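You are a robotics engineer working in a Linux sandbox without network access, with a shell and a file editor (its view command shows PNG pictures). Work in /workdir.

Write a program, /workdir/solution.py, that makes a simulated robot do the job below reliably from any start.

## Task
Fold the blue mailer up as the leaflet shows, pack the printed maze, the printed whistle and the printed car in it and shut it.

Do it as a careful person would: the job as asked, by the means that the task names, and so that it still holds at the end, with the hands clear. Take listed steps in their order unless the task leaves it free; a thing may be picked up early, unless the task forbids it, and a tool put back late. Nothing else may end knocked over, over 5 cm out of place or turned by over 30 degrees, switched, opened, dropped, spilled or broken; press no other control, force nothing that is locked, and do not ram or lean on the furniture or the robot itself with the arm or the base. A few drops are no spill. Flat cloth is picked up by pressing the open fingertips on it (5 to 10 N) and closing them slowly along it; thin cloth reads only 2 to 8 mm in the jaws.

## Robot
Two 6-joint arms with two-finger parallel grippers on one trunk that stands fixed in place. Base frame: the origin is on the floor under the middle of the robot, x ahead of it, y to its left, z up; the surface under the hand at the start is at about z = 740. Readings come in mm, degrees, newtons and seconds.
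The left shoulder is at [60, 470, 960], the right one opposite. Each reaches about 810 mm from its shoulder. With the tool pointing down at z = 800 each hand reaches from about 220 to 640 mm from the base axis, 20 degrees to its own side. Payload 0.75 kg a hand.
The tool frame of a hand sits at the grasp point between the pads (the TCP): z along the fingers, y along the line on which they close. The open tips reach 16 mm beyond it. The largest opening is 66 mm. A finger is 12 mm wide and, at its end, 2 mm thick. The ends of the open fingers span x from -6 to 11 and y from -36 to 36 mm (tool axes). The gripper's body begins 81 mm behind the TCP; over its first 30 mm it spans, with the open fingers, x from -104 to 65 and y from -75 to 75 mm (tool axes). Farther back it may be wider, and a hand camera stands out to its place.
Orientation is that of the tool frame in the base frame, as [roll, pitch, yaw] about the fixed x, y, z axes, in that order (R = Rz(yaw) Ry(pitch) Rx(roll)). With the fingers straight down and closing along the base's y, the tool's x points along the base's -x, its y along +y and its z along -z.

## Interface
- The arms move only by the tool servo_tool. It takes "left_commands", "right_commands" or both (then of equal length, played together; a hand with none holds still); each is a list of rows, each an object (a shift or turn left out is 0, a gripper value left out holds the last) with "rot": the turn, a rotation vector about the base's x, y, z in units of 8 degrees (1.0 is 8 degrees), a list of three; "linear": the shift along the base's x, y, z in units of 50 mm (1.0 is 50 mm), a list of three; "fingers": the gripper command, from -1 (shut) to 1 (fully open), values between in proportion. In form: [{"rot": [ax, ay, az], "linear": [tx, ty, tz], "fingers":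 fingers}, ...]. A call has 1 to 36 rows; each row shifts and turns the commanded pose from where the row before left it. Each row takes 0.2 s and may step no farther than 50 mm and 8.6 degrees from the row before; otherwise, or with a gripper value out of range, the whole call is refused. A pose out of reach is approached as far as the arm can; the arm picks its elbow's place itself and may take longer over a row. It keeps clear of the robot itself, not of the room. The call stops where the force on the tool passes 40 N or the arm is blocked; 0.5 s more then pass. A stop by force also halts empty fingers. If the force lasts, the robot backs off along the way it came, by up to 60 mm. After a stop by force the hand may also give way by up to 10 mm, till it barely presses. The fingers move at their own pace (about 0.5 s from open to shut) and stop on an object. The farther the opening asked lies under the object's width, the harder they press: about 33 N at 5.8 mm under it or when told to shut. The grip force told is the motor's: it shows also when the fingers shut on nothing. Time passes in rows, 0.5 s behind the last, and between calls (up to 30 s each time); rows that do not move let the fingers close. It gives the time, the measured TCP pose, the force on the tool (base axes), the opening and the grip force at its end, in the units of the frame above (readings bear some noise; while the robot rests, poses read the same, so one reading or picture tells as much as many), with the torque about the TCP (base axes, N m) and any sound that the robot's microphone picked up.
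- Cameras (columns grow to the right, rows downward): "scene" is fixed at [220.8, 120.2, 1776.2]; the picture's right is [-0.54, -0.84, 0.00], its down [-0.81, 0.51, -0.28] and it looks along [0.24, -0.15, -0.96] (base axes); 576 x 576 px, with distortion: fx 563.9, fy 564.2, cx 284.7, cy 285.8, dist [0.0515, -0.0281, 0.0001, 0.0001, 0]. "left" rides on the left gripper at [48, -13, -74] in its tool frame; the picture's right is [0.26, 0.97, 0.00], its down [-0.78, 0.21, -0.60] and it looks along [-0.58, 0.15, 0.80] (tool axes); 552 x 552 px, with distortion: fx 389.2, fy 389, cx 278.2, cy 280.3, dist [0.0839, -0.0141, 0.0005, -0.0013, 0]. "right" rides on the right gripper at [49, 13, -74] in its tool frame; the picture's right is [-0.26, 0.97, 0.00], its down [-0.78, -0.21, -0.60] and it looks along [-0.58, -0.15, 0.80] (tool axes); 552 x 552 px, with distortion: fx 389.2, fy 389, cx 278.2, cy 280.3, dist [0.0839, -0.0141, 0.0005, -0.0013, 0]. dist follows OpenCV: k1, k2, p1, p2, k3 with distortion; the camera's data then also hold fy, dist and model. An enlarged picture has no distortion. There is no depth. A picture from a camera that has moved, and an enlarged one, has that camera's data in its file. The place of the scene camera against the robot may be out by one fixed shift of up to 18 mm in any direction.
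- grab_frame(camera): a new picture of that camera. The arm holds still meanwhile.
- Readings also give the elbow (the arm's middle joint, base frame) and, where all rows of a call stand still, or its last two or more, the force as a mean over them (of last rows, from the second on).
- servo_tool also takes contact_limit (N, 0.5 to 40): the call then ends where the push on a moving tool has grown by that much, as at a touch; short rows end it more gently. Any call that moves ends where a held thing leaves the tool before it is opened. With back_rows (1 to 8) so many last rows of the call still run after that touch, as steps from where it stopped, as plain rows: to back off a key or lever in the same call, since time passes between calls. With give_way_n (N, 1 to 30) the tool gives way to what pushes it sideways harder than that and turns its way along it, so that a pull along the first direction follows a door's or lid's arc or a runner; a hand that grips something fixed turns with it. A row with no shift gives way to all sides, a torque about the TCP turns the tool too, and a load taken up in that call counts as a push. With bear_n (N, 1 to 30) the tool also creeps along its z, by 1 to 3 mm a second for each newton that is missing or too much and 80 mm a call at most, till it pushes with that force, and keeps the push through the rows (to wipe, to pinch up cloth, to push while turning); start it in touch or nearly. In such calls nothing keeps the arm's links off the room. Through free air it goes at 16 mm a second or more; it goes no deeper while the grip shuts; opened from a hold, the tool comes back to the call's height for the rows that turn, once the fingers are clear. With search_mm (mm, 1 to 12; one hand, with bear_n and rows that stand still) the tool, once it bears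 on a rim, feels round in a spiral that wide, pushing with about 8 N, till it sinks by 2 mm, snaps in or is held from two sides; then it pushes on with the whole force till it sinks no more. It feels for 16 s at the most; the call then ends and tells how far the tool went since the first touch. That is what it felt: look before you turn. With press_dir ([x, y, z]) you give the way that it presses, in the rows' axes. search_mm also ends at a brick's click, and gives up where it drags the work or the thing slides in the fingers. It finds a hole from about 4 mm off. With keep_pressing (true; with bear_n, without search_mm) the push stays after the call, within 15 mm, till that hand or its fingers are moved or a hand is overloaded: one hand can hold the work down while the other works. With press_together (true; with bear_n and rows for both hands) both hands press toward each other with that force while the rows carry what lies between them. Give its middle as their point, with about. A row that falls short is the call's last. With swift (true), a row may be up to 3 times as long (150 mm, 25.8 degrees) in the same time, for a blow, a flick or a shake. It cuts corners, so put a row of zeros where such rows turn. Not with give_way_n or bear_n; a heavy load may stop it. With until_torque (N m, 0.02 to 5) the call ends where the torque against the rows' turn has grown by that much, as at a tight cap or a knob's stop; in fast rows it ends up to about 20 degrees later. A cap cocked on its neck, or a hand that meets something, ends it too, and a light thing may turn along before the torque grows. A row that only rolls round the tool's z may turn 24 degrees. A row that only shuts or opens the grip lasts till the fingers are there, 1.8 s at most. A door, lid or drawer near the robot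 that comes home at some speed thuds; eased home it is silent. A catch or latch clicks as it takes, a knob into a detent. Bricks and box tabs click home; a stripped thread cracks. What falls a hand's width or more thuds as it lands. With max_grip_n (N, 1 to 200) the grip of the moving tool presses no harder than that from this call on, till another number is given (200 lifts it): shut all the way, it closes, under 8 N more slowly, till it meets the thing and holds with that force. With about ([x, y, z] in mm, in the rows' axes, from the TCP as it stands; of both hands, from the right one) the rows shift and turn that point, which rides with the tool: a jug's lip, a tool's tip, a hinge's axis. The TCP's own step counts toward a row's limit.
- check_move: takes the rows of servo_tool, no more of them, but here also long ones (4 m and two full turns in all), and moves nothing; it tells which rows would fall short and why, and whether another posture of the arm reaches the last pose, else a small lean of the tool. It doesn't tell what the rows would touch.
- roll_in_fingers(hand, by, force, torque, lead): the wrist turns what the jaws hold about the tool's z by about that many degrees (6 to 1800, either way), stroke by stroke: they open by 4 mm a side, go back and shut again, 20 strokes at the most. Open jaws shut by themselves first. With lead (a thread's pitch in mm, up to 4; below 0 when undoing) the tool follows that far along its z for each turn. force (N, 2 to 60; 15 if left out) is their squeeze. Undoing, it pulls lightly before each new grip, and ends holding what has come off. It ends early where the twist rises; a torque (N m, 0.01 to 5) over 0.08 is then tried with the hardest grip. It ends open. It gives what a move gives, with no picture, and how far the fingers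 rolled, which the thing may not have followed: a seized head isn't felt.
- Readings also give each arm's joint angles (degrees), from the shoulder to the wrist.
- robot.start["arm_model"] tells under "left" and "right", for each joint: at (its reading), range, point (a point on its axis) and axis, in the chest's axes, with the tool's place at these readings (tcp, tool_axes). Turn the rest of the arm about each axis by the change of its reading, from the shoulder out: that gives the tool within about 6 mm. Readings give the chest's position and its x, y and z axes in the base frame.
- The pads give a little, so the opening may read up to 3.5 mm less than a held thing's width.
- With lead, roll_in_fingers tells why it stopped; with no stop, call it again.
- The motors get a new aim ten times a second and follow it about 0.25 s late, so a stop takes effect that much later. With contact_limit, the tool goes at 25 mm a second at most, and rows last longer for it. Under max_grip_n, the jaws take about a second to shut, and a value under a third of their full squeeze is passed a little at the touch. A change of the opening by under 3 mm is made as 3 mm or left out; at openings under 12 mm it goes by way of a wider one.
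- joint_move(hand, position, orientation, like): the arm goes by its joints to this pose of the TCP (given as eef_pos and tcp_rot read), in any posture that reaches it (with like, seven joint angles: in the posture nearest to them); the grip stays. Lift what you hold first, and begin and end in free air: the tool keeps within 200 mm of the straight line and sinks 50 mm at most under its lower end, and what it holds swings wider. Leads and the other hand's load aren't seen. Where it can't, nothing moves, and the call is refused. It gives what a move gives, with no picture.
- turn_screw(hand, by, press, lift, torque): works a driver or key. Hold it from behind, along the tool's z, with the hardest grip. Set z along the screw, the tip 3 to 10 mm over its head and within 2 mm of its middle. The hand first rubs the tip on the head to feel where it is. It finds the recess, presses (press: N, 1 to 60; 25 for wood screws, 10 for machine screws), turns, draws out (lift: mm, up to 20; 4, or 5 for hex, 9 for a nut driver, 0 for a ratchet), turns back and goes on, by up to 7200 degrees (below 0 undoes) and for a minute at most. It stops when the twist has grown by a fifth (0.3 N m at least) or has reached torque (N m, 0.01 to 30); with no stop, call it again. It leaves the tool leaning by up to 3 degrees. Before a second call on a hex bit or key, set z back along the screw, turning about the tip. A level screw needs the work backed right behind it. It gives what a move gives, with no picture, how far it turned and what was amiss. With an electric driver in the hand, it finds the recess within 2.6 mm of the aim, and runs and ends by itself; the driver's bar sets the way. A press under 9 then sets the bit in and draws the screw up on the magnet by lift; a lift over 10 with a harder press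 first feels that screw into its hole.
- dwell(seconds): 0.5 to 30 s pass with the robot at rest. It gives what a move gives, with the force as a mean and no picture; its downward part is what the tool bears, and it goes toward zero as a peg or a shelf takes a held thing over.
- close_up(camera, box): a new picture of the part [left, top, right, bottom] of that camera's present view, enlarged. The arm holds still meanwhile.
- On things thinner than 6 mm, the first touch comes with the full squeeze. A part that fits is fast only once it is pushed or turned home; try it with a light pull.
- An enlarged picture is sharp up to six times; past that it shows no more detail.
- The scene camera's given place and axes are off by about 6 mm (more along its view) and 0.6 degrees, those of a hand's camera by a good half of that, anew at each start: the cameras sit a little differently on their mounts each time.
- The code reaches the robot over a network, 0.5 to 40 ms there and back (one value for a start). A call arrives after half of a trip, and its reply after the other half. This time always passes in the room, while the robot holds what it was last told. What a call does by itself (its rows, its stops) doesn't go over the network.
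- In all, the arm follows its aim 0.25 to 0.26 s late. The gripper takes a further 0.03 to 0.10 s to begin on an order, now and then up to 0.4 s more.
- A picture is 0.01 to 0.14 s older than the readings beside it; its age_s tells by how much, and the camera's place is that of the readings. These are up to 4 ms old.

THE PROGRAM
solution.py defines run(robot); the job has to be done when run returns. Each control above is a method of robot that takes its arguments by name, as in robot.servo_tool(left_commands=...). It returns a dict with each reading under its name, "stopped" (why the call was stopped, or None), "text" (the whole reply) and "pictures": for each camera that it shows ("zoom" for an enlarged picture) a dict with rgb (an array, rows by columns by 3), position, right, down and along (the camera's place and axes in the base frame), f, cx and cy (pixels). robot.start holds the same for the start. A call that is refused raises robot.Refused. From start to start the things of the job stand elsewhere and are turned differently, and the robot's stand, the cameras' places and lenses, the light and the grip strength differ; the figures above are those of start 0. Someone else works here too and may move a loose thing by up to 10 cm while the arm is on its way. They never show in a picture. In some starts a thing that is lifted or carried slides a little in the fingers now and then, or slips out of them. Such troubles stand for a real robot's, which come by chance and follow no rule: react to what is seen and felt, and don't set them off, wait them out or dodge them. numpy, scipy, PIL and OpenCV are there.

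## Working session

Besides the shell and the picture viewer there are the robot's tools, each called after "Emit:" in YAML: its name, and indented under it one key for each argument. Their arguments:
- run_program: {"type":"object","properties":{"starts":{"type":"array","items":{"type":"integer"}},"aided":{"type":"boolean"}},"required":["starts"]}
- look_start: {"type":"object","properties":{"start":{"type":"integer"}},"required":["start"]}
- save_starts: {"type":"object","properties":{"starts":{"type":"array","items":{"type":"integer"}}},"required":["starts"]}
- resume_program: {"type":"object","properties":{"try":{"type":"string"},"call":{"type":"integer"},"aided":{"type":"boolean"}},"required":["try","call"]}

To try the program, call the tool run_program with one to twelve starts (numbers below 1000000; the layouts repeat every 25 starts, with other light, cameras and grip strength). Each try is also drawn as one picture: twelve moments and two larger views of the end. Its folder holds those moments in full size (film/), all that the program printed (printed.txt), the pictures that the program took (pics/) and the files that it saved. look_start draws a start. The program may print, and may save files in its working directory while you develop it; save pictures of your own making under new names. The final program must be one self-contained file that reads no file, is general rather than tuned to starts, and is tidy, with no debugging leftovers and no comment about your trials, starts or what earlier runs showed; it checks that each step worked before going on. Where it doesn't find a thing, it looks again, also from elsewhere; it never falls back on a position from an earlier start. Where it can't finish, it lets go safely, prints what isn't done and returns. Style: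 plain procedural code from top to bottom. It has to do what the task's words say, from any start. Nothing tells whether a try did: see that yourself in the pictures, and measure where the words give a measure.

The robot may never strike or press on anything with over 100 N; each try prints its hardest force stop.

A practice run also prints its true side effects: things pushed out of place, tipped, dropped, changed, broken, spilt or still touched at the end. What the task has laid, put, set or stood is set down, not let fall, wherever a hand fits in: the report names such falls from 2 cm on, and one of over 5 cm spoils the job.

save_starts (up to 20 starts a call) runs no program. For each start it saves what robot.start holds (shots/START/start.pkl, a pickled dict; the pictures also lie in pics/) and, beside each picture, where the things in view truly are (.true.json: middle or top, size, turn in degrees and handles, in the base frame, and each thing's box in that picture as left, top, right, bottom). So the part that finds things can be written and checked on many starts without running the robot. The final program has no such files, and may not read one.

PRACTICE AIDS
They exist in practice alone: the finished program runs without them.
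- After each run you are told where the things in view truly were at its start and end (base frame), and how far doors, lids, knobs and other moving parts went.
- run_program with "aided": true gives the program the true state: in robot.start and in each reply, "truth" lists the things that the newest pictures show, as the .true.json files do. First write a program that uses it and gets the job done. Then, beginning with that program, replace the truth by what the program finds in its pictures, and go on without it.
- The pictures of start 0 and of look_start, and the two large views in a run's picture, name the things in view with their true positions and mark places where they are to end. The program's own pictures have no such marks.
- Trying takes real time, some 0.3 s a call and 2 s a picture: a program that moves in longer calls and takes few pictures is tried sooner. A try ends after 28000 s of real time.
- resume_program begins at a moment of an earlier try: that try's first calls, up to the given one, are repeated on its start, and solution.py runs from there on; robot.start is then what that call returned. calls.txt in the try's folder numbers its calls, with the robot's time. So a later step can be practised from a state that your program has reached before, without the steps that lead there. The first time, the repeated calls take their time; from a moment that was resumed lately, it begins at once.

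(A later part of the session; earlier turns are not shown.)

```bash
cd /workdir; cat src/4_fold.py
```

```text
# ---------------------------------------------------------------- holding and sliding the mailer

# Where a hand presses the mailer on the table: place, leaning, jaws, force. The open ones straddle the front wall.
HOLDS = {
    'lid': ((190, 68, CARD), (36, 5, 90), 0, 20),
    'floor': ((-28, 45, CARD), (28, 0, 90), 0, 18),
    'inner wall': ((0, 205, CARD), (15, 0, 180), 0, 15),
    'mid floor': ((0, 22, CARD), (32, 5, -20), 0, 23),
    'outer wall': ((30, 150, CARD), (30, 0, 180), 0, 24),
    'tray': ((-62, 45, CARD), (8, -5, 102), OPEN, 24),
    'under tuck': ((-74, 20, CARD), (8, -1, 90), OPEN, 22),
    'wall top': ((-12, 89, HEIGHT + CARD), (80, 0, -90), OPEN, 12),  # with the fingers' sides: a tip would dig in
}
MOST_FORCE = 33  # the reading includes the joints' friction, and the robot stops at 40
LID_JAWS = 44


def in_base(hand, direction):
    """A direction in a hand's own box coordinates, in the base frame."""
    return S.box[:3, :3] @ np.multiply(direction, [1, SIDE[hand], 1])


def touching(tips, width):
    """The pose raised so that the lowest corner of the fingertips is at the height their middle had."""
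    return up(tips, 5.5 * abs(tips[2, 0]) + (width / 2 + 1) * abs(tips[2, 1]))


def settle(hand, direction):
    """Take the place where the hand came to rest along a direction as its goal; return how far short that is."""
    short = np.clip(held_back(hand, direction), -5, 16)
    S.goal[hand] = shift(-short * direction) @ S.goal[hand]
    return short


def bear(hand, force):
    """Push down with a force, or as near to it as the reading allows."""
    stay(hand, push=-0.7 * force * Z)
    spare = MOST_FORCE - norm(S.reading[hand + '_ft_force'])
    stay(hand, push=-min(force, 0.7 * force + spare / 1.3) * Z)


def bear_down(hand, tips, force):
    """Lower the hand till it touches at about the given pose, and press there."""
    go(hand, [up(tips, 10)])
    go(hand, [tips], 4)
    stay(hand, push=-10 * Z)
    settle(hand, -Z)
    bear(hand, force)


def let_go():
    """Take away the hand that holds the mailer down."""
    if S.holder:
        hand = S.holder
        retreat(hand)
        park(hand)


def hold(hand, name):
    """Press the mailer down with one hand, and see with the other that it has stayed where it was."""
    if (S.holder, S.hold) == (hand, name):
        return
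    if S.holder == hand:
        retreat(hand)
    let_go()
    park(OTHER[hand])
    place, leaning, width, force = HOLDS[name]
    tips = touching(at(hand, place - 4 * S.goes[name, 'slipped'] * V, leaning), width)
    entry = [up(tips, 80)]
    if name == 'under tuck':
        entry.insert(0, shift(in_base(hand, (-26, 0, 25))) @ entry[0])
    fly(hand, entry[0], width)
    S.holder, S.hold = hand, name
    go(hand, entry)
    bear_down(hand, tips, force)
    if true_pose(hand)[2, 3] < tips[2, 3] - 9:
        S.goes[name, 'slipped'] += 1  # the next go presses farther in
        raise Setback('the fingers have slipped off the mailer')
    before = S.box
    look(OTHER[hand])
    if not is_at(before, 12, 4):
        raise Setback('the mailer has moved')


def is_at(goal, distance=8, angle=2.5):
    return all(np.less(gap(S.box, goal), (distance, angle)))


def drag_way(hand, spots, goal):
    """Fingertip poses that take one of the spots along as the mailer slides to the goal."""
    for out in (20, 35):
        for u, w in spots:
            points = [apply(blend(S.box, goal, share), [u, SIDE[hand] * w, CARD]) for share in np.linspace(0, 1, 9)]
            way = [touching(pose(tilt(hand, out, 0, 180), point), 0) for point in points]
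            if all(252 < tips[0, 3] < 520 and reachable(hand, tips, 6) and reachable(hand, up(tips, 60), 6)
                   for tips in way):
                return way
    return None


def drag(goal, spots):
    """Slide the mailer toward the goal with a fingertip of each hand pressed on it."""
    let_go()
    for share in (1, 0.5, 0.25):
        ways = {hand: drag_way(hand, spots, blend(S.box, goal, share)) for hand in SIDE}
        if all(ways.values()) and all(a[1, 3] - b[1, 3] > 135 for a, b in zip(ways['left'], ways['right'])):
            break
    else:
        raise Setback('no spots to drag the mailer by')
    for hand, way in ways.items():
        fly(hand, up(way[0], 60), 0)
    pushes = {}
    for hand, way in ways.items():
        bear_down(hand, way[0], 7)
        ways[hand] = straight_way(S.goal[hand], [up(tips, S.goal[hand][2, 3] - tips[2, 3]) for tips in way[1:]], 8)
        pushes[hand] = -7 * Z + 5 * unit(way[-1][:3, 3] - way[0][:3, 3])
    S.box = blend(S.box, goal, share)
    for hand in SIDE:
        S.trail[hand] = [up(S.goal[hand], 60)]
    play(ways, pushes=pushes)
    play({hand: straight_way(S.goal[hand], [up(S.goal[hand], 8), up(S.goal[hand], 60)], 12) for hand in SIDE})
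    for hand in SIDE:
        S.trail[hand] = []
    park('left')


def pull(goal):
    """Slide the mailer to the goal by its standing front wall."""
    let_go()
    park('left')
    start, tips = S.box, S.box @ panel_frame('front') @ pose(axes(U + 0.2 * V, -V), [-WALL_U - HEIGHT + 16, -42, 0])
    fly('right', back(tips, 60), 40)
    go('right', [tips], 10)
    stay('right', 4, jaws=0)
    S.box = goal
    go('right', [blend(start, goal, share) @ inv(start) @ tips for share in np.linspace(0, 1, 7)[1:]], 8)
    stay('right', 3, jaws=40)
    go('right', [back(S.goal['right'], 60)])


def slide(goal):
    if S.angles['front'] > 70:
        pull(goal)
    else:
        on_lid = [(90, 115), (180, 100), (90, 70)] if S.angles['back'] < 5 else []
        drag(goal, on_lid + [(-10, 140), (-10, 200)])


# ---------------------------------------------------------------- the folds
# A crease keeps about 0.6 of the angle that it is bent to, so each fold goes well past its aim and waits there.

def pry(hand, name, hinge, outward, length, leaning, top, force):
    """Tip a flap up off the table by pushing a fingertip on its cut edge; the other hand leans against the push.

    Too light a push lets the tip slip and too hard a one shifts the mailer, so further goes try both ways.
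    A flap that has come up, but not far enough, is taken higher.
    """
    force *= (1, 1.2, 0.8)[S.goes[name, 'pry'] % 3]
    top += 7 * (S.angles[name] > 4)
    S.goes[name, 'pry'] += 1
    outward, root = in_base(hand, outward), at(hand, hinge, leaning)

    def edge(radius, angle=0, height=0):
        return finger_at(shift(radius * (cos(angle) * outward + sin(angle) * Z) + height * Z) @ root, outward)

    def toward_hinge(tips):
        return force * unit(root[:3, 3] - finger_at(tips, -outward)[:3, 3])

    fly(hand, edge(length + 8, 0, 45), OPEN)
    go(hand, [edge(length + 7, 0, 8)], 12)
    go(hand, [edge(length + 7)], 3)
    stay(hand, push=-5 * Z)
    root, length = up(root, settle(hand, -Z)), length - 2
    holder, weight = S.holder, S.push[S.holder]
    play({hand: straight_way(S.goal[hand], [edge(length)] * 3, 2), holder: [S.goal[holder]]},
         pushes={hand: lambda tips: -force * outward * np.clip(1 - gap(tips, edge(length))[0] / 8, 0, 0.7) - Z,
                 holder: weight + 0.6 * force * outward})
    rising = np.r_[sweep(0, 4, 0.6), sweep(4, top, 5.5)]  # slowly at first, until the tip has slid up to the edge
    go(hand, [edge(length, angle) for angle in rising], 9, push=toward_hinge)
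    dwell(6)
    play({hand: [edge(length + 3, top)], holder: [S.goal[holder]]}, pushes={holder: weight})
    go(hand, [edge(length + 17, top), edge(length + 30, top, 30)], 8)
    S.angles[name] = 0.6 * top - 8


def pry_wing():
    """Raise the edge of the right wing, so that a finger can get under the lid."""
    hold('left', 'lid')
    pry('right', 'right wing', (195, WING_W, 0), V, 56.5, (8, 0, 180), 42, 10)


def behind_lid(angle, w, radius=130, slope=25, offset=0):
    """The open right hand from the side, its lower finger on the outer face of the back wall and lid."""
    def along(a):
        return cos(a) * U + sin(a) * Z

    rolled = min(angle, 92)
    z = cos(slope) * V - sin(slope) * Z
    y = unit(along(rolled + 90) - z * (along(rolled + 90) @ z))
    x = np.cross(y, z) * -np.sign(np.cross(y, z) @ along(rolled))
    finger = np.array([WALL_U, -w, CARD / 2]) + radius * along(angle) + (offset - 2) * along(angle + 90)
    return S.box @ pose(axes(z, x), finger + OPEN / 2 * y)


def lift_lid():
    """Reach under the raised wing and bend the back wall half way up, so that the lid clears the leaflet.

    The fingertip skims the table as far as the wing's crease: lifting farther out only bends the wing.
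    """
    hold('left', 'floor')
    start, table = max(S.angles['back'] - 6, 0), 0

    def place(angle, w, offset=5):
        return up(behind_lid(start + angle, w, slope=33, offset=offset), table)

    fly('right', place(0, 165, 50), OPEN)
    go('right', [place(0, 155, 10)], 12)
    if start == 0:
        go('right', [place(0, 155, 2.5)], 3)
        stay('right', push=-5 * Z)
        table = settle('right', -Z)
    go('right', [place(angle, w) for angle, w in ((0, 153), (0, 91), (2, 86), (6, 82), (14, 79))], 4)
    go('right', [behind_lid(angle, 78) for angle in sweep(start + 16, 90, 5)], 10)
    dwell(15)
    go('right', [behind_lid(angle, 78) for angle in (75, 60, 45)] + [behind_lid(43, 180)], 12)
    S.angles['back'] = 45


def next_peak(name, first, aim):
    """How far to bend a crease: first at the first go, and then farther by what it has stayed short of the aim."""
    S.peaks[name] = first if name not in S.peaks else S.peaks[name] + np.clip((aim - S.angles[name]) / 0.9, 0, 6)
    return S.peaks[name]


def fold_back():
    """Bend the back wall over the floor, so that it springs back to upright."""
    hold('left', 'inner wall')
    start, peak = S.angles['back'] - 8, next_peak('back', 148, 88)

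    def place(angle, w=72):
        return behind_lid(angle, w, np.interp(angle, [50, 100], [130, 88]))

    fly('right', up(place(start, 190), 50), OPEN)
    go('right', [place(start, 180), place(start)], 12)
    go('right', [place(angle) for angle in sweep(start, peak, 5)], 12)
    dwell(25)
    go('right', [behind_lid(angle, 74, 88) for angle in sweep(peak, 82, 14)] + [behind_lid(82, 190, 88)], 12)
    S.angles['back'] = 88
    S.angles['right wing'] = min(S.angles['right wing'], 26)  # it has been pressed back against the table


def pry_front():
    hold('left', 'mid floor')
    pry('right', 'front', (-WALL_U, 22, 0), -U, HEIGHT, (15, 7, 90), 42, 8)


def before_front(angle, w, yaw, width, steepest, away=0):
    """The right hand astride the front wall, its near finger on the outer face just under the edge."""
    lean = np.interp(angle, [30, 100], [10, steepest])
    along, inward = -cos(angle) * U + sin(angle) * Z, sin(angle) * U + cos(angle) * Z
    overlap = -sin(lean + 6) * U + cos(lean + 6) * Z if angle < 84 - lean else along
    finger = np.array([-WALL_U - away, w, CARD / 2]) + HEIGHT * along - CARD / 2 * inward - 14 * overlap
    tips = pose(turn(-lean * V) @ tilt('right', 0, 0, yaw), [finger[0], -w, max(finger[2], 6)])
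    return S.box @ finger_at(tips, -U, width)


def bend_front(peak, seconds, rest, **grip):
    """Bend the front wall to the peak angle, hold it there, and let it come back to its rest angle."""
    start = S.angles['front']
    fly('right', up(before_front(start, away=12, **grip), 55), grip['width'])
    go('right', [before_front(start, away=12, **grip)], 10)
    for first, last in ((start, (start + peak) / 2), ((start + peak) / 2, peak)):
        inward = in_base('right', (sin((first + last) / 2), 0, cos((first + last) / 2)))
        go('right', [before_front(angle, **grip) for angle in sweep(first, last, 5)], 6, push=2.5 * inward)
    if peak > 135:
        stay('right', push=-10 * Z)  # the ears now lie on the side walls and have to give
    dwell(seconds)
    go('right', [before_front(angle, **grip) for angle in sweep(peak, rest - 11, 6)], 8)
    go('right', [up(before_front(rest - 13, **grip), 55)], 12)
    S.angles['front'] = rest


def lift_front():
    hold('left', 'mid floor')
    bend_front(90, 1, 43, w=52, yaw=90, width=OPEN, steepest=15)


def fold_front():
    hold('left', 'outer wall')
    bend_front(next_peak('front', 150, 89), 25, 88, w=20, yaw=109, width=40, steepest=25)


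def fold_ear(hand, end):
    """Sweep an ear in with the shut fingers, low down so that its wall is not tipped back."""
    hold(OTHER[hand], 'outer wall' if hand == 'right' else 'tray')
    name, e = f'{hand} {end} ear', 1 if end == 'back' else -1

    def place(angle, height, away=0):
        if end == 'back':
            leaning = (50, np.interp(angle, [20, 130], [-10, 10]), np.interp(angle, [100, 135], [20, 0]))
        else:
            leaning = (50, np.interp(angle, [110, 150], [10, 3]), 160)
        along, outward = np.array([-e * sin(angle), cos(angle), 0]), np.array([e * cos(angle), sin(angle), 0])
        return at(hand, np.array([e * WALL_U, EAR_W, height]) + 43 * along + (5 + away) * outward, leaning)

    start, peak = S.angles[name] - 6, min(next_peak(name, 148, 88), 156)
    fly(hand, up(back(place(start, 19, 12), 70), 10), 0)
    go(hand, [place(start, 19, 12)], 12)
    go(hand, [place(angle, np.interp(angle, [60, 148], [19, 17])) for angle in sweep(start, peak, 11)], 6)
    dwell(15)
    go(hand, [place(angle, 17) for angle in sweep(peak, 82, 16)], 8)
    go(hand, [back(place(82, 19, 3), 90)])
    S.angles[name] = 88


def straighten(end):
    """Nudge the front or back wall upright again; folding its ears leaves it leaning out."""
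    hold('right', 'tray')
    if end == 'back':
        start, finish = (at('left', (u, 118, 125), (75, -10, 110)) for u in (108, 56))
    else:
        start, finish = (at('left', (u, 62, 45), (10, 20, 150)) for u in (-86, -62))
    fly('left', back(start, 50), 0)
    go('left', [start], 12)
    go('left', [finish], 8 if end == 'back' else 4)
    go('left', [blend(finish, start, 0.6), back(blend(finish, start, 0.6), 60)], 12)
    S.angles[end] = 88


def flatten_wing(hand):
    """Bend a lid wing back out of the way of the side wall that has to pass it."""
    hold(OTHER[hand], 'tray')
    name = hand + ' wing'
    peak = S.peaks['flat wing'] = S.peaks.get('flat wing', -21) - 6

    def place(angle, away=0):
        point = apply(panel_frame(name, {name: angle}), [LID_U + 55, SIDE[hand] * (WING_W + 44), 5 + away])
        return at(hand, point * [1, SIDE[hand], 1], (75, 15, 110))

    start = place(S.angles[name], 15)
    fly(hand, back(start, 50), 0)
    go(hand, [start], 12)
    go(hand, [place(angle) for angle in sweep(S.angles[name], peak, 8)], 6)
    dwell(8)
    go(hand, [place(0, 12), back(place(0, 12), 60)], 10)
    S.angles[name] = 0


def pry_side(hand):
    hold(OTHER[hand], 'tray')
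    pry(hand, hand + ' inner', (-18, WALL_W + 65.2, 0), V, 70.9, (8, 0, 180), 36, 9)


def lift_side(hand):
    """Slide the lower finger under the raised inner wall to the outer wall, and bend that half way up."""
    hold(OTHER[hand], 'tray')

    def hook(w, z, slope=35):
        return finger_at(at(hand, (-10, WALL_W + w, z), (90 - slope, 0, 180)), -Z)

    def lifting(angle):
        return hook(57 * cos(angle) + 2.5 * sin(angle), CARD / 2 + 57 * sin(angle) - 2.5 * cos(angle),
                    np.interp(angle, [18, 90], [35, 50]))

    fly(hand, hook(170, 45, 45), OPEN)
    go(hand, [hook(155, 12)], 8)
    go(hand, [hook(w, z) for w, z in ((142, 7), (125, 6), (95, 8), (80, 10), (68, 14), (58, 18))], 4)
    for first, last in ((20, 55), (55, 90)):
        inward = in_base(hand, (0, -sin((first + last) / 2), cos((first + last) / 2)))
        go(hand, [lifting(angle) for angle in sweep(first, last, 5)], 6, push=2 * inward)
    dwell(15)
    go(hand, [lifting(angle) for angle in sweep(90, 48, 6)], 8)
    go(hand, [back(lifting(48), 90)])
    S.angles[hand + ' outer'] = 50


def roll_side(hand):
    """Push the side up and curl its inner wall over the ears with the inner finger, then pinch the double wall."""
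    hold(OTHER[hand], 'tray')
    inward = in_base(hand, -V)

    def inner_finger(w, z, out, width=OPEN):
        yaw = -np.interp(w, [0, 70], [0, 19])
        return finger_at(at(hand, (-10, WALL_W + w, z), (out, 0, yaw)), inward, width)

    def curling(angle, radius, offset=0):
        return offset - 3 - radius * sin(angle), 66.7 + radius * cos(angle)

    def astride(angle):
        out, yaw, below = (np.interp(angle, [50, 90], ends) for ends in ([27, 8], [-28, 0], [7, 18]))
        place = (-10, WALL_W + HEIGHT * cos(angle) + 3, HEIGHT * sin(angle) - below)
        return finger_at(at(hand, place, (out, 0, yaw)), -inward, 54)

    if S.angles[hand + ' top'] > 30:  # curled once already: take it between the fingers where it has sprung back to
        start = S.angles[hand + ' outer'] - 7
        fly(hand, back(astride(start), 80), 54)
        go(hand, [astride(start)], 10)
        go(hand, [astride(angle) for angle in sweep(start, 90, 5)], 6)
    else:
        fly(hand, inner_finger(105, 130, 8), OPEN)
        go(hand, [inner_finger(100, 88, 10)], 12)
        raising = [inner_finger(w, z, 12) for w, z in ((78, 86), (50, 87), (25, 88), (0, 88))]
        curl = [inner_finger(*curling(angle, radius), 12 - angle / 22)  # near the upper crease, so that it gives first
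                for angle, radius in ((20, 22), (40, 22), (60, 22), (75, 24), (90, 34))]
        go(hand, raising + curl, 5)
    S.angles.update({hand + ' outer': 52, hand + ' top': 54, hand + ' inner': 35})  # as it would spring back
    way_out(hand, over_side(hand))
    for angle, width in ((105, 56), (120, 50), (135, 42), (150, 32)):
        go(hand, [inner_finger(*curling(angle, 48, -2), 8, width)], 4, width)
    if any(pinch_side(hand, force) for force in (13, 13, 18, 10)):
        S.angles.update({hand + ' outer': 90, hand + ' top': 82, hand + ' inner': 98})
        seat_tabs(hand)
    else:
        stay(hand, 3, jaws=OPEN, max_grip_n=200)
        go(hand, [over_side(hand)])


def over_side(hand):
    return at(hand, (-10, 90, 127), (0, 0, 0))


def pinch_side(hand, force):
    """Pinch the double wall lightly and draw the hand up: that lifts the tabs over the floor to their slots."""
    def pinching(width, z):
        return at(hand, (-10, 90 - (width - 9) / 2, z), (width / 6, 0, 0))

    go(hand, [pinching(30, 15)], 5, 30)
    go(hand, [pinching(22, 15)] * 3, 5, 0, max_grip_n=force)
    go(hand, [pinching(19, 21), pinching(9, 34)], 2)
    stay(hand)
    return opening(hand) < 12


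def seat_tabs(hand):
    """Push the pinching fingers down the double wall: that draws the tabs into their slots."""
    way_out(hand, over_side(hand))
    settle(hand, Z)
    clicks = S.clicks
    for grip, force in ((22, 20), (30, 25)):
        if S.clicks < clicks + 2:
            stay(hand, 3, jaws=0, max_grip_n=grip)
            go(hand, [up(S.goal[hand], -3)], 2, push=-8 * Z)
            bear(hand, force)
            settle(hand, Z)
    stay(hand)
    stay(hand, 3, jaws=33, max_grip_n=200)
    go(hand, [over_side(hand)])


def latch_side(hand):
    """Press the back of a finger on the top of a double wall so that its tabs go right home."""
    hold(OTHER[hand], 'tray')
    if S.goes[hand, 'latch']:  # pressing alone has not done it
        fly(hand, over_side(hand), 33)
        go(hand, [at(hand, (-10, 90, 30), (1.5, 0, 0))], 12)
        seat_tabs(hand)
    tips = at(hand, (-10, 76, HEIGHT + 6), (61, 5, 5))
    fly(hand, up(tips, 45), 0)
    bear_down(hand, tips, 18)
    S.goes[hand, 'latch'] += 1
    retreat(hand)


def fold_tuck():
    """Pinch the tuck flap from the side and roll the hand."""
    hold('left', 'under tuck')

    def grip(angle):
        return S.box @ panel_frame('tuck', {'tuck': angle}) @ pose(axes(V, U), [TUCK_U + 38, -57, 0])

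    start, peak = S.angles['tuck'], min(next_peak('tuck', 115, 62), 125)
    fly('right', back(grip(start), 60), 40)
    go('right', [grip(start)], 10)
    stay('right', 4, jaws=0)
    go('right', [grip(angle) for angle in sweep(start, peak, 6)], 25)
    dwell(3)
    go('right', [grip(angle) for angle in sweep(peak, 0.55 * peak, 6)], 25)
    stay('right', 3, jaws=40)
    go('right', [back(grip(0.55 * peak), 60)])
    S.angles['tuck'] = 0.55 * peak


def fold_wing(hand):
    """Sweep a wing of the upright lid in with the shut fingers."""
    hold(OTHER[hand], 'under tuck')
    name = hand + ' wing'

    def place(angle, away=0):
        point = apply(panel_frame(name, {name: angle}), [LID_U + 50, SIDE[hand] * (WING_W + 44), -5 - away])
        return at(hand, point * [1, SIDE[hand], 1], (70, np.interp(angle, [0, 160], [10, 25]), 0))

    start, peak = S.angles[name] - 15, min(next_peak(name, 160, 94), 168)
    fly(hand, back(place(start, 5), 70), 0)
    go(hand, [place(start, 5)], 12)
    go(hand, [place(angle) for angle in sweep(start, peak, 8)], 7)
    dwell(15)
    go(hand, [place(angle) for angle in sweep(peak, 85, 12)], 9)
    go(hand, [back(place(85), 70)])
    S.angles[name] = 94


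def over_lid(angle, radius, near, finger):
    """The right hand with its near or far finger at an angle and radius from the lid's hinge."""
    hinge = apply(panel_frame('back'), LID_U * U)
    tips = at('right', hinge + radius * np.array([-sin(angle), 0, cos(angle)]), (15, near, 96))
    return finger_at(tips, in_base('right', finger * U), LID_JAWS)


def close_lid():
    """Take the corner of lid and tuck between the fingers, which keeps the tuck bent, and swing it into the box."""
    hold('left', 'wall top')

    def guiding(angle):
        return over_lid(angle, 107, np.interp(angle, [21, 87], [0, 25]), -1)

    start = S.angles['back'] + S.angles['lid'] - 67
    fly('right', shift(in_base('right', (0, 18, 65))) @ guiding(start), LID_JAWS)
    go('right', [up(guiding(start), 30)], 12)
    go('right', [guiding(start)] + [guiding(angle) for angle in sweep(start, 86, 4.5)], 5,
       push=in_base('right', (1, 0, -3)))
    press_lid(71)


def reseat_lid():
    """Press a lid that has sprung up a little down again."""
    hold('left', 'wall top')
    start = min(S.angles['back'] + S.angles['lid'] - 94, 84)
    fly('right', up(pressing_lid(start), 45), LID_JAWS)
    go('right', [pressing_lid(start)], 8)
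    press_lid(start)


def pressing_lid(angle):
    return over_lid(angle - 1.5, np.interp(angle, [70, 80, 90], [72, 84, 88]), np.interp(angle, [70, 90], [24, 5]), 1)


def press_lid(start):
    """Press the lid down from the start angle with the far finger, and hold it till its crease has set."""
    go('right', [pressing_lid(angle) for angle in sweep(start, 90, 3)], 4, push=-3 * Z)
    stay('right', push=-7 * Z)
    S.angles.update(lid=91, tuck=88)
    way_out('left', up(back(S.goal['left'], 40), 50))
    let_go()  # those fingertips may be in a wing's way
    dwell(20)
    go('right', [up(pressing_lid(90), 70)], 8)
```

```bash
cd /workdir; cat src/6_main.py; cat src/harness.py; cat tools/sw.py
```

```text
# ---------------------------------------------------------------- the job

FLAT_PLACE = flat_pose(298, -100, 0)  # the flat blank clears the leaflet here
WORK_PLACE = flat_pose(395, -100, 0)  # here the hands have room in front of the mailer
PACKING_PLACE = flat_pose(395, -15, 0)  # here the left hand reaches into it


def recover():
    """Bring both hands out of the work, empty, to where they rest."""
    with suppress(Setback):
        put_back()
    for hand in sorted(SIDE, key=lambda hand: hand == S.holder):
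        for leave in (release, retreat, park):
            with suppress(Setback):
                leave(hand)


def release(hand):
    if S.reading[hand + '_gripper_force'] > 5 and opening(hand) > 1:
        stay(hand, 3, jaws=min(opening(hand) + 20, OPEN), max_grip_n=200)


def attempt(action, *arguments):
    try:
        action(*arguments)
    except Setback:
        recover()


def check(hand, ranges=None):
    """See the mailer anew; if that fails, once more with both hands clear, and then with the other hand."""
    for looking in (hand, hand, OTHER[hand]):
        try:
            return look(looking, ranges)
        except Setback:
            recover()
    raise GiveUp('the mailer is not to be seen')


def bring_to(place, distance=8, angle=2.5):
    """Slide the mailer until it is seen to be at the place where the next steps are done."""
    S.place = place
    for _ in range(5):
        if is_at(place, distance, angle):
            return
        attempt(slide, place)
        check('right')
    if not is_at(place, 30, 10):
        raise GiveUp('the mailer could not be slid into place')


def work(what, done, action, hand=None, ranges=None, tries=4):
    """Repeat an action until the pictures show its result. hand looks at the mailer after each go."""
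    for _ in range(tries):
        if done():
            return
        if S.place is not None:
            bring_to(S.place, 14, 4)
        attempt(action)
        if hand:
            check(hand, ranges)
    if not done():
        raise GiveUp(what)


def bent(name, least):
    return lambda: S.angles[name] >= least


def begin(robot):
    """Set up what is known, and take both hands to where they rest."""
    S.robot, S.reading = robot, robot.start
    S.offsets, S.slack, S.drift = ({hand: np.zeros(6) for hand in SIDE} for _ in range(3))
    S.given_mount = {hand: inv(read_pose(hand)) @ camera_pose(robot.start['pictures'][hand]) for hand in SIDE}
    S.mount = dict(S.given_mount)
    S.command, S.goal, S.push, S.trail, S.bare_view, S.toys, S.peaks = ({} for _ in range(7))
    S.unsure, S.goes = set(), Counter()
    S.angles = dict.fromkeys(NAMES[1:], 0.0)
    S.holder = S.hold = S.place = None
    S.clicks, S.carrying = 0, False
    for hand in SIDE:
        jump(hand, rest_pose(hand))


def clear_table():
    """Move the toys to where the folding hands will not meet them."""
    for name in TOY_WIDTH:
        work(f'the {name} could not be moved out of the way', lambda: name in S.toys and is_waiting(name),
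             lambda: set_aside(name), tries=5)
    park('left')


def place_blank():
    check('right')
    bring_to(FLAT_PLACE)


def start_back_wall():
    def action():
        if S.angles['right wing'] > 14:
            lift_lid()
        else:
            pry_wing()

    work('the back wall could not be raised', bent('back', 28), action, 'right',
         {'back': (0, 70), 'right wing': (-5, 70)}, tries=12)
    bring_to(WORK_PLACE)


def raise_back_wall():
    work('the back wall does not stand', bent('back', 84), fold_back, 'right',
         {'back': (30, 110), 'right back ear': (-35, 15), 'left back ear': (-35, 15)})


def raise_front_wall():
    def action():
        if S.angles['front'] > 8:
            lift_front()
        else:
            pry_front()

    work('the front wall could not be raised', bent('front', 28), action, 'right', {'front': (0, 70)}, tries=12)
    work('the front wall does not stand', bent('front', 84), fold_front, 'right',
         {'front': (20, 110), 'right front ear': (-35, 15), 'left front ear': (-35, 15)})


def fold_ears(hand):
    for end in ('back', 'front'):
        name = f'{hand} {end} ear'
        work(f'the {name} is not folded in', bent(name, 72), lambda: fold_ear(hand, end), hand,
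             {end: (65, 100), name: (-30, 120)})


def side_bend(hand):
    return sum(S.angles[hand + ' ' + part] for part in ('outer', 'top', 'inner'))


def fold_side(hand):
    """Raise a side wall, roll its inner wall over the ears and press its tabs into the floor."""
    outer, clicks = hand + ' outer', S.clicks

    def start():
        if side_bend(hand) > (10 if S.goes[hand + ' inner', 'pry'] < 3 else 7):  # room for a finger under it
            lift_side(hand)
        else:
            pry_side(hand)

    def rolled():
        return S.angles[outer] >= 80 and S.angles[hand + ' top'] > 30

    def finish():
        if rolled():
            latch_side(hand)
        else:
            roll_side(hand)

    def latched():
        return rolled() and S.clicks >= clicks + 2 and S.goes[hand, 'latch'] > 0

    if hand == 'left':
        for end in ('back', 'front'):
            work(f'the {end} wall leans out', bent(end, 84), lambda: straighten(end), hand, {end: (65, 100)})
    else:
        work('the right wing is in the way', lambda: S.angles['right wing'] < 4, lambda: flatten_wing(hand), hand,
             {'right wing': (-25, 30)})
    work(f'the {hand} side could not be raised', bent(outer, 30), start, hand,
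         {outer: (0, 70), hand + ' inner': (-5, 110)}, tries=12)
    work(f'the tabs of the {hand} side did not click home', latched, finish, hand, {outer: (30, 100)}, tries=7)


def pack_toys():
    bring_to(PACKING_PLACE)
    for name in TOY_SLOT:
        work(f'the {name} is not packed', lambda: is_packed(name), lambda: pack(name), tries=6)
    check('left')


def fold_lid_flaps():
    work('the tuck flap is not folded', bent('tuck', 52), fold_tuck, 'right', {'tuck': (0, 100)})
    for hand in ('right', 'left'):
        work(f'the {hand} wing is not folded', bent(hand + ' wing', 88), lambda: fold_wing(hand), hand,
             {hand + ' wing': (-10, 120)})


def shut_lid():
    def action():
        if S.angles['back'] + S.angles['lid'] > 155:
            reseat_lid()
        else:
            close_lid()

    work('the lid stays open', lambda: S.angles['back'] + S.angles['lid'] >= 175, action, 'right',
         {'lid': (0, 93), 'tuck': (0, 120)}, tries=5)
    park('right')
    if S.angles['tuck'] < 60:
        raise GiveUp('the tuck flap is not inside')


STEPS = [('find the mailer', calibrate),
         ('clear room for it', clear_table),
         ('lay it straight', place_blank),
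         ('start the back wall', start_back_wall),
         ('raise the back wall', raise_back_wall),
         ('raise the front wall', raise_front_wall),
         ('fold the right ears in', lambda: fold_ears('right')),
         ('fold the left ears in', lambda: fold_ears('left')),
         ('roll the left side in', lambda: fold_side('left')),
         ('roll the right side in', lambda: fold_side('right')),
         ('pack the toys', pack_toys),
         ('fold the flaps of the lid', fold_lid_flaps),
         ('shut the lid', shut_lid)]


def run(robot):
    begin(robot)
    for number, (_, step) in enumerate(STEPS):
        try:
            step()
        except (GiveUp, Setback) as reason:
            recover()
            print(f'Stopped because {reason}. Not done:', ', '.join(name for name, _ in STEPS[number:]))
            return
    print('The mailer is folded, packed and shut.')


# ======== dev harness
import sys,pickle,copy,time,traceback;sys.path.insert(0,'/workdir')
import dev as _d
np.set_printoptions(precision=1,suppress=True,linewidth=220)
H=SimpleNamespace(n=0,out=None,log=[],snaps={},views=[],shown={},t0=time.time(),near={})
_d.S.update(truth={},n=0)
def say(*a):
    if H.out is None: H.out=open('out.txt','w')
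    print(*a,file=H.out,flush=True)
def _short(n):
    p=n.split()
    if p[0] not in SIDE: return n
    return {'front ear':'earF','back ear':'earB'}.get(' '.join(p[1:]),p[1])+p[0][0].upper()
def _truth():
    if 'blue mailer' not in _d.S['truth']: return None,{}
    A=_d.ang();return _d.box(),{n:A.get(_short(n),0) for n in NAMES[1:]}
_call=call
def call(control,**k):
    o=_call(control,**k);H.n+=1;_d.S['n']=H.n;_d.note(o);B,A=_truth()
    if o.get('heard'): say('   ',H.n,'heard',o['heard'])
    if o.get('stopped'): say('   ',H.n,'STOP',o['stopped'],[f.name for f in traceback.extract_stack() if f.name not in('call','play','go')][-2:])
    hs=[h for h in SIDE if h+'_commands' in k]
    H.log.append(dict(n=H.n,name=control,by=[f.name for f in traceback.extract_stack()[:-1] if f.name not in('call','play','go','stay','<lambda>','wrapped','dwell')][-1],hands=hs,rows=len(k[hs[0]+'_commands']) if hs else 0,B=B,A=A,
        read={a:b for a,b in S.reading.items() if a not in('pictures','truth','arm_model')},goal=dict(S.goal),cmd=dict(S.command),drift=dict(S.drift),off=dict(S.offsets),true={h:true_pose(h) for h in SIDE},box=getattr(S,'box',None),
        toys={a[8:]:(t['centre'],t.get('yaw'),t.get('tilt')) for a,t in _d.S['truth'].items() if a.startswith('printed')},age={a[12:]:H.n-t['n'] for a,t in _d.S['truth'].items()}))
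    return o
_play=play
def play(ways,jaws=None,pushes=None,**k):
    by=[f.name for f in traceback.extract_stack() if f.name not in('play','go','stay')][-1]
    if by!='fly' and hasattr(S,'box'):
        from coll import clear
        F={_short(n):T for n,T in zip(NAMES,panel_frames(S.box,_truth()[1] or S.angles))};bad={}
        for h,w in ways.items():
            for m in range(len(w)-1,-1,-3):
                g=OTHER[h];T=ways[g][min(m,len(ways[g])-1)] if g in ways else S.goal[g]
                if not reachable(h,w[m]): say('    UNREACHABLE',by,h,w[m][:3,3],inverse(h,w[m]));break
                for a,b in clear(h,inverse(h,w[m]),opening(h),inverse(g,T),opening(g),F).items():
                    if b<(8 if 'other' in a or 'trunk' in a else 4): bad[h[0]+'.'+a]=min(b,bad.get(h[0]+'.'+a,99))
        if bad: say('    close',H.n+1,by,' '.join('%s=%.0f'%kv for kv in bad.items()))
    return _play(ways,jaws,pushes,**k)
_track=track
def track(views,ranges):
    before=(S.box,dict(S.angles));t=time.time();ok=_track(views,ranges);B,A=_truth();q=fit_quality(views,S.box,S.angles);txt=''
    H.views.append(dict(n=H.n,ns=[v.n for v in views],before=before,ranges=ranges,cams=[v.camera for v in views],B=B,A=A,after=(S.box,dict(S.angles))))
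    for n in NAMES[1:]:
        a=S.angles[n];b=A.get(n,a)
        if abs(b-H.shown.get(n,0))>1.5 or abs(a-b)>3.5: txt+=' %s=%.0f'%(_short(n),a)+('(%.0f)'%b if abs(a-b)>1.5 else '');H.shown[n]=b
    e=' e%.0f,%.0f,%.1f'%(*(inv(B)@S.box)[:2,3],bearing((inv(B)@S.box)[:2,0])) if B is not None else ''
    say('  ',H.n,'see' if ok else 'LOST','%.2f'%q[0],'%.0f,%.0f,%.1f'%(*S.box[:2,3],bearing(S.box[:2,0]))+e+txt);return ok
_hv=hand_view
def hand_view(h):
    v=_hv(h);v.n=H.n;return v
def _wrap(name,after=None):
    f=globals()[name]
    def wrapped(*a,**k):
        n=H.n
        if after is None: H.snaps['c%d'%n]=_snap();say(n,name,*[x for x in a if isinstance(x,(str,int))])
        try: r=f(*a,**k)
        except Setback as e: say('    SETBACK',H.n,name,e);raise
        if after: after(r,*a)
        return r
    globals()[name]=wrapped
for _n in 'drag pull pry_wing lift_lid fold_back pry_front lift_front fold_front fold_ear straighten flatten_wing pry_side lift_side roll_side latch_side fold_tuck fold_wing close_lid reseat_lid set_aside pack recover'.split(): _wrap(_n)
_wrap('look',lambda *a:0)
_wrap('solve_calibration',lambda r,s:say('  cal misfit %.2f'%r,[len(v) for v in s.values()],*[S.offsets[h] for h in SIDE]))
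def _toy(r,name):
    t=_d.S['truth'].get('printed '+name);say('  ',H.n,name,r.place.round(),'%.0f'%r.heading,np.round(r.size),*([t['centre'],t['yaw'],t.get('tilt')] if t else []))
_wrap('find_toy',_toy)
def _snap():
    return (H.n,dict(copy.deepcopy({k:({a:b for a,b in v.items() if a not in('pictures','truth')} if k=='reading' else v) for k,v in vars(S).items() if k not in('robot','bare_view')}),bare_view=S.bare_view),copy.deepcopy(_d.S['truth']))
def run(robot):
    first,last=RANGE
    if RESUME:
        import glob
        f=lambda r:np.r_[r['left_eef_pos'],r['right_eef_pos'],r['left_joint angles'],r['right_joint angles'],r['clock']]
        C=[(norm(f(v[1]['reading'])-f(robot.start)),d,str(k),v) for p in RESUME.split() for d in glob.glob('/workdir/runs/%s*/snaps.pkl'%p) for k,v in pickle.load(open(d,'rb')).items()]
        m,d,k,(n,st,tr)=min(C,key=lambda c:c[:3]);say('resumed',d.split('/')[-2],k,'mismatch %.1f'%m)
        vars(S).update(dict(push={},unsure=set(),carrying=False,goes=Counter()));vars(S).update(st);S.given_mount=S.mount;S.robot=robot;H.n=n;_d.S.update(truth=tr,n=n);H.shown=dict(S.angles)
    else: _d.note(robot.start);begin(robot)
    try:
        for i in range(first,last+1):
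            H.snaps[i]=_snap()
            say('== step',i,'call',H.n,'t %.0f real %.0f'%(S.reading['clock'],time.time()-H.t0))
            if i<min(last,len(STEPS)): STEPS[i][1]()
        print('ok')
    except (GiveUp,Setback) as e: say('GIVEUP',e);print('Not done:',e)
    except Exception: say(traceback.format_exc()[-900:]);print('crash')
    finally:
        pickle.dump(H.snaps,open('snaps.pkl','wb'));pickle.dump(H.log,open('log.pkl','wb'));pickle.dump(H.views,open('views.pkl','wb'))
import sys,glob,pickle,numpy as np
for p in sys.argv[1:]:
  for d in sorted(glob.glob('/workdir/runs/%s*/log.pkl'%p)):
    L=pickle.load(open(d,'rb'));s=''
    st=[l for l in L if l['by']=='straighten']
    for h in ('left','right'):
        ix=[l for l in L if l['by']=='lift_side' and (l['hands']==[h])]
        if not ix: continue
        a,b=ix[0]['A'],ix[-1]['A']
        s+=' | %s back %.1f lid %.1f wing %.0f -> top %.0f inner %.0f(%.0f) min %.0f'%(h[0],a['back'],a['lid'],a[h+' wing'],b[h+' top'],b[h+' inner'],a[h+' inner'],min(l['A'][h+' inner']+l['A'][h+' top'] for l in ix))
    if s: print(d.split('/')[-2][:16].ljust(16),'st %.0f'%st[0]['A']['back'] if st else '     ',s)
```

```bash
cd /workdir; cat src/1_model.py; ls runs | tail -30
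```

```text
"""Fold the blue mailer as the leaflet shows, pack the three printed toys in it and shut it.

Units are mm, degrees and newtons. Poses are 4x4 matrices; a hand's pose is that of the point
midway between its fingertips. The box frame lies on the table under the middle of the mailer's
floor, with u toward the lid and v to the left. A hand's own coordinates (u, w, z) mirror v so
that w points to that hand's side.
"""
import re
from collections import Counter
from contextlib import suppress
from types import SimpleNamespace

import cv2
import numpy as np
from numpy.linalg import inv, norm
from scipy.ndimage import map_coordinates
from scipy.optimize import least_squares
from scipy.spatial import cKDTree
from scipy.spatial.transform import Rotation

S = SimpleNamespace()  # all that is known about the robot and the job; run() fills it
U, V, Z = np.eye(3)
SIDE = {'left': 1, 'right': -1}
OTHER = {'left': 'right', 'right': 'left'}
TABLE = 740.0
CARD = 3.0
OPEN = 66.0


class Setback(Exception):
    """A move could not be made; the step may be tried again."""


class GiveUp(Exception):
    """The job cannot go on."""


# ---------------------------------------------------------------- geometry

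def sin(angle):
    return np.sin(np.radians(angle))


def cos(angle):
    return np.cos(np.radians(angle))


def bearing(vector):
    return np.degrees(np.arctan2(vector[1], vector[0]))


def unit(vector):
    return np.asarray(vector, float) / (norm(vector, axis=-1, keepdims=True) + 1e-12)


def turn(vector):
    """Rotation matrix of a rotation vector in degrees."""
    return cv2.Rodrigues(np.radians(np.asarray(vector, float)))[0]


def turn_vector(matrix):
    return Rotation.from_matrix(matrix).as_rotvec(degrees=True)


def axes(z, x):
    """Orientation with the given z axis and its x axis as near to x as can be."""
    z = unit(z)
    x = unit(x - z * np.dot(x, z))
    return np.stack([x, np.cross(z, x), z], 1)


def pose(rotation, position):
    matrix = np.eye(4)
    matrix[:3, :3], matrix[:3, 3] = rotation, position
    return matrix


def shift(vector):
    return pose(np.eye(3), vector)


def flat_pose(x, y, yaw, z=TABLE):
    return pose(turn(yaw * Z), [x, y, z])


def small_pose(values):
    return pose(turn(values[3:6]), values[:3])


def apply(frame, points):
    return np.asarray(points, float) @ frame[:3, :3].T + frame[:3, 3]


def up(frame, height):
    return shift(height * Z) @ frame


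def back(frame, distance):
    return frame @ shift(-distance * Z)


def gap(a, b):
    """Distance and angle between two poses."""
    cosine = (np.sum(a[:3, :3] * b[:3, :3]) - 1) / 2
    return norm(a[:3, 3] - b[:3, 3]), np.degrees(np.arccos(np.clip(cosine, -1, 1)))


def blend(a, b, share):
    rotation = turn(share * turn_vector(b[:3, :3] @ a[:3, :3].T)) @ a[:3, :3]
    return pose(rotation, a[:3, 3] + share * (b[:3, 3] - a[:3, 3]))


def sweep(start, end, step):
    """Values after start up to end, no more than step apart."""
    return np.linspace(start, end, int(abs(end - start) / step) + 2)[1:]


# ---------------------------------------------------------------- the mailer as hinged panels

WALL_U, WALL_W, HEIGHT = 59.0, 93.2, 65.0  # hinges of the walls, and their height
EAR_W, WING_W, LID_U, TUCK_U = 89.8, 82.2, 124.0, 238.6
EAR = [(62.2, 89.8), (62.2, 141.5), (66, 145.5), (106.5, 145.5), (120.5, 120.5), (122.8, 89.8)]
WING = [(126.7, 82.2), (128.5, 90), (139, 109), (149, 120), (166, 132), (176, 138.7), (213.5, 138.7), (233, 82.2)]
SLOT = [(19.4, 84.6), (44.3, 84.6), (44.3, 89.5), (19.4, 89.5)]


def ring(corners, flip_u=1, flip_v=1):
    """Mirrored polygon, counter-clockwise."""
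    corners = np.array(corners, float) * [flip_u, flip_v]
    return corners if cv2.contourArea(corners.astype(np.float32), True) > 0 else corners[::-1]


def both_halves(half):
    return ring(half + [(u, -v) for u, v in half[::-1]])


def list_panels():
    """name: (parent, point on the hinge, hinge axis, outline in the flat blank)"""
    panels = {
        'floor': (None, None, None, both_halves([(-59, 93.2), (59, 93.2)])),
        'front': ('floor', -WALL_U * U, V,
                  both_halves([(-59, 89.8), (-124, 89.8), (-124, 11), (-116.2, 7.8), (-113, 1)])),
        'back': ('floor', WALL_U * U, -V, both_halves([(59, 89.8), (124, 89.8)])),
        'lid': ('back', LID_U * U, -V, both_halves([(124, 82.2), (238.6, 82.2)])),
        'tuck': ('lid', TUCK_U * U, -V, both_halves([(238.6, 78), (277, 78), (288, 75), (296, 67), (299, 56)])),
    }
    for side, s in SIDE.items():
        for name, parent, hinge, outline, flip_u in (
                ('outer', 'floor', WALL_W, [(-60.6, 93.2), (60.6, 93.2), (60.6, 158.4), (-60.6, 158.4)], 1),
                ('top', side + ' outer', 158.4, [(-56.6, 158.4), (56.6, 158.4), (56.6, 164.9), (-56.6, 164.9)], 1),
                ('inner', side + ' top', 164.9, [(-56.5, 164.9), (56.5, 164.9), (53.5, 229.3), (-53.5, 229.3)], 1),
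                ('front ear', 'front', EAR_W, EAR, -1), ('back ear', 'back', EAR_W, EAR, 1),
                ('wing', 'lid', WING_W, WING, 1)):
            panels[side + ' ' + name] = (parent, s * hinge * V, s * U, ring(outline, flip_u, s))
    return panels


PANELS = list_panels()
NAMES = list(PANELS)
SLOTS = [ring(SLOT, a, b)[::-1] for a in (1, -1) for b in (1, -1)]
MAP_ORIGIN = np.array([130, 240])


def draw_blank():
    """Number of the panel at each half millimetre of the flat blank; -1 beside it."""
    picture = np.full((960, 870), -1, np.int16)
    for number, outline in [(k, PANELS[name][3]) for k, name in enumerate(NAMES)] + [(-1, slot) for slot in SLOTS]:
        cv2.fillPoly(picture, [np.round((outline + MAP_ORIGIN) * 2).astype(np.int32)], number)
    return picture


BLANK = draw_blank()


def panel_at(points):
    cells = np.clip((points[..., :2] + MAP_ORIGIN) * 2 + 0.5, 0, [869, 959]).astype(int)
    return BLANK[cells[..., 1], cells[..., 0]]


def sample_outlines():
    """Points along all panel edges: their panel, place, outward normal and whether the edge is a cut."""
    rows = []
    for number, name in enumerate(NAMES):
        for outline in [PANELS[name][3]] + (SLOTS if name == 'floor' else []):
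            for a, b in zip(outline, np.roll(outline, -1, 0)):
                count, along = int(norm(b - a) / 5), unit(b - a)
                rows += [[number, *(a + (i + 0.5) / count * (b - a)), 0, along[1], -along[0], 0] for i in range(count)]
    rows = np.array(rows)
    points, normals = rows[:, 1:4], rows[:, 4:]
    return rows[:, 0].astype(int), points, normals, panel_at(points + normals) < 0


EDGE_PANEL, EDGE_POINT, EDGE_NORMAL, EDGE_CUT = sample_outlines()


def panel_frames(box, angles):
    """For each panel, the pose that takes it from the flat blank to where it is."""
    frames = {'floor': up(box, CARD / 2)}
    for name in NAMES[1:]:
        parent, point, axis, _ = PANELS[name]
        rotation = turn(axis * angles[name])
        frames[name] = frames[parent] @ pose(rotation, point - rotation @ point)
    return np.array(list(frames.values()))


def panel_frame(name, changes=None):
    """A panel's pose in the box frame, with some fold angles changed."""
    return panel_frames(np.eye(4), {**S.angles, **(changes or {})})[NAMES.index(name)]


def carried_by(name):
    """The panel and all that hang on it."""
    return [name] + [n for child in NAMES if PANELS[child][0] == name for n in carried_by(child)]


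def card_cloud():
    """Points all over the mailer as it stands."""
    grid = np.mgrid[-124:300:4, -230:231:4, 0:1].reshape(3, -1).T
    grid = grid[panel_at(grid) >= 0]
    points, owner = np.r_[grid, EDGE_POINT], np.r_[panel_at(grid), EDGE_PANEL]
    return place_points(panel_frames(S.box, S.angles), owner, points)


def place_points(frames, owner, points, directions=False):
    turned = np.einsum('nij,nj->ni', frames[owner, :3, :3], points)
    return turned if directions else turned + frames[owner, :3, 3]


104_start39887
105_start39887
106_start39887
107_start39887
108_start39887
109_start39887
110_start39887
111_start15
111_start17
111_start18
111_start19
111_start26
111_start29
111_start3
111_start33
111_start46
111_start5
112_start41989
112_start43040
112_start44091
112_start45142
112_start46193
112_start47244
112_start48295
112_start49346
112_start50397
112_start51448
112_start52499
112_start53550
113_start52499
```

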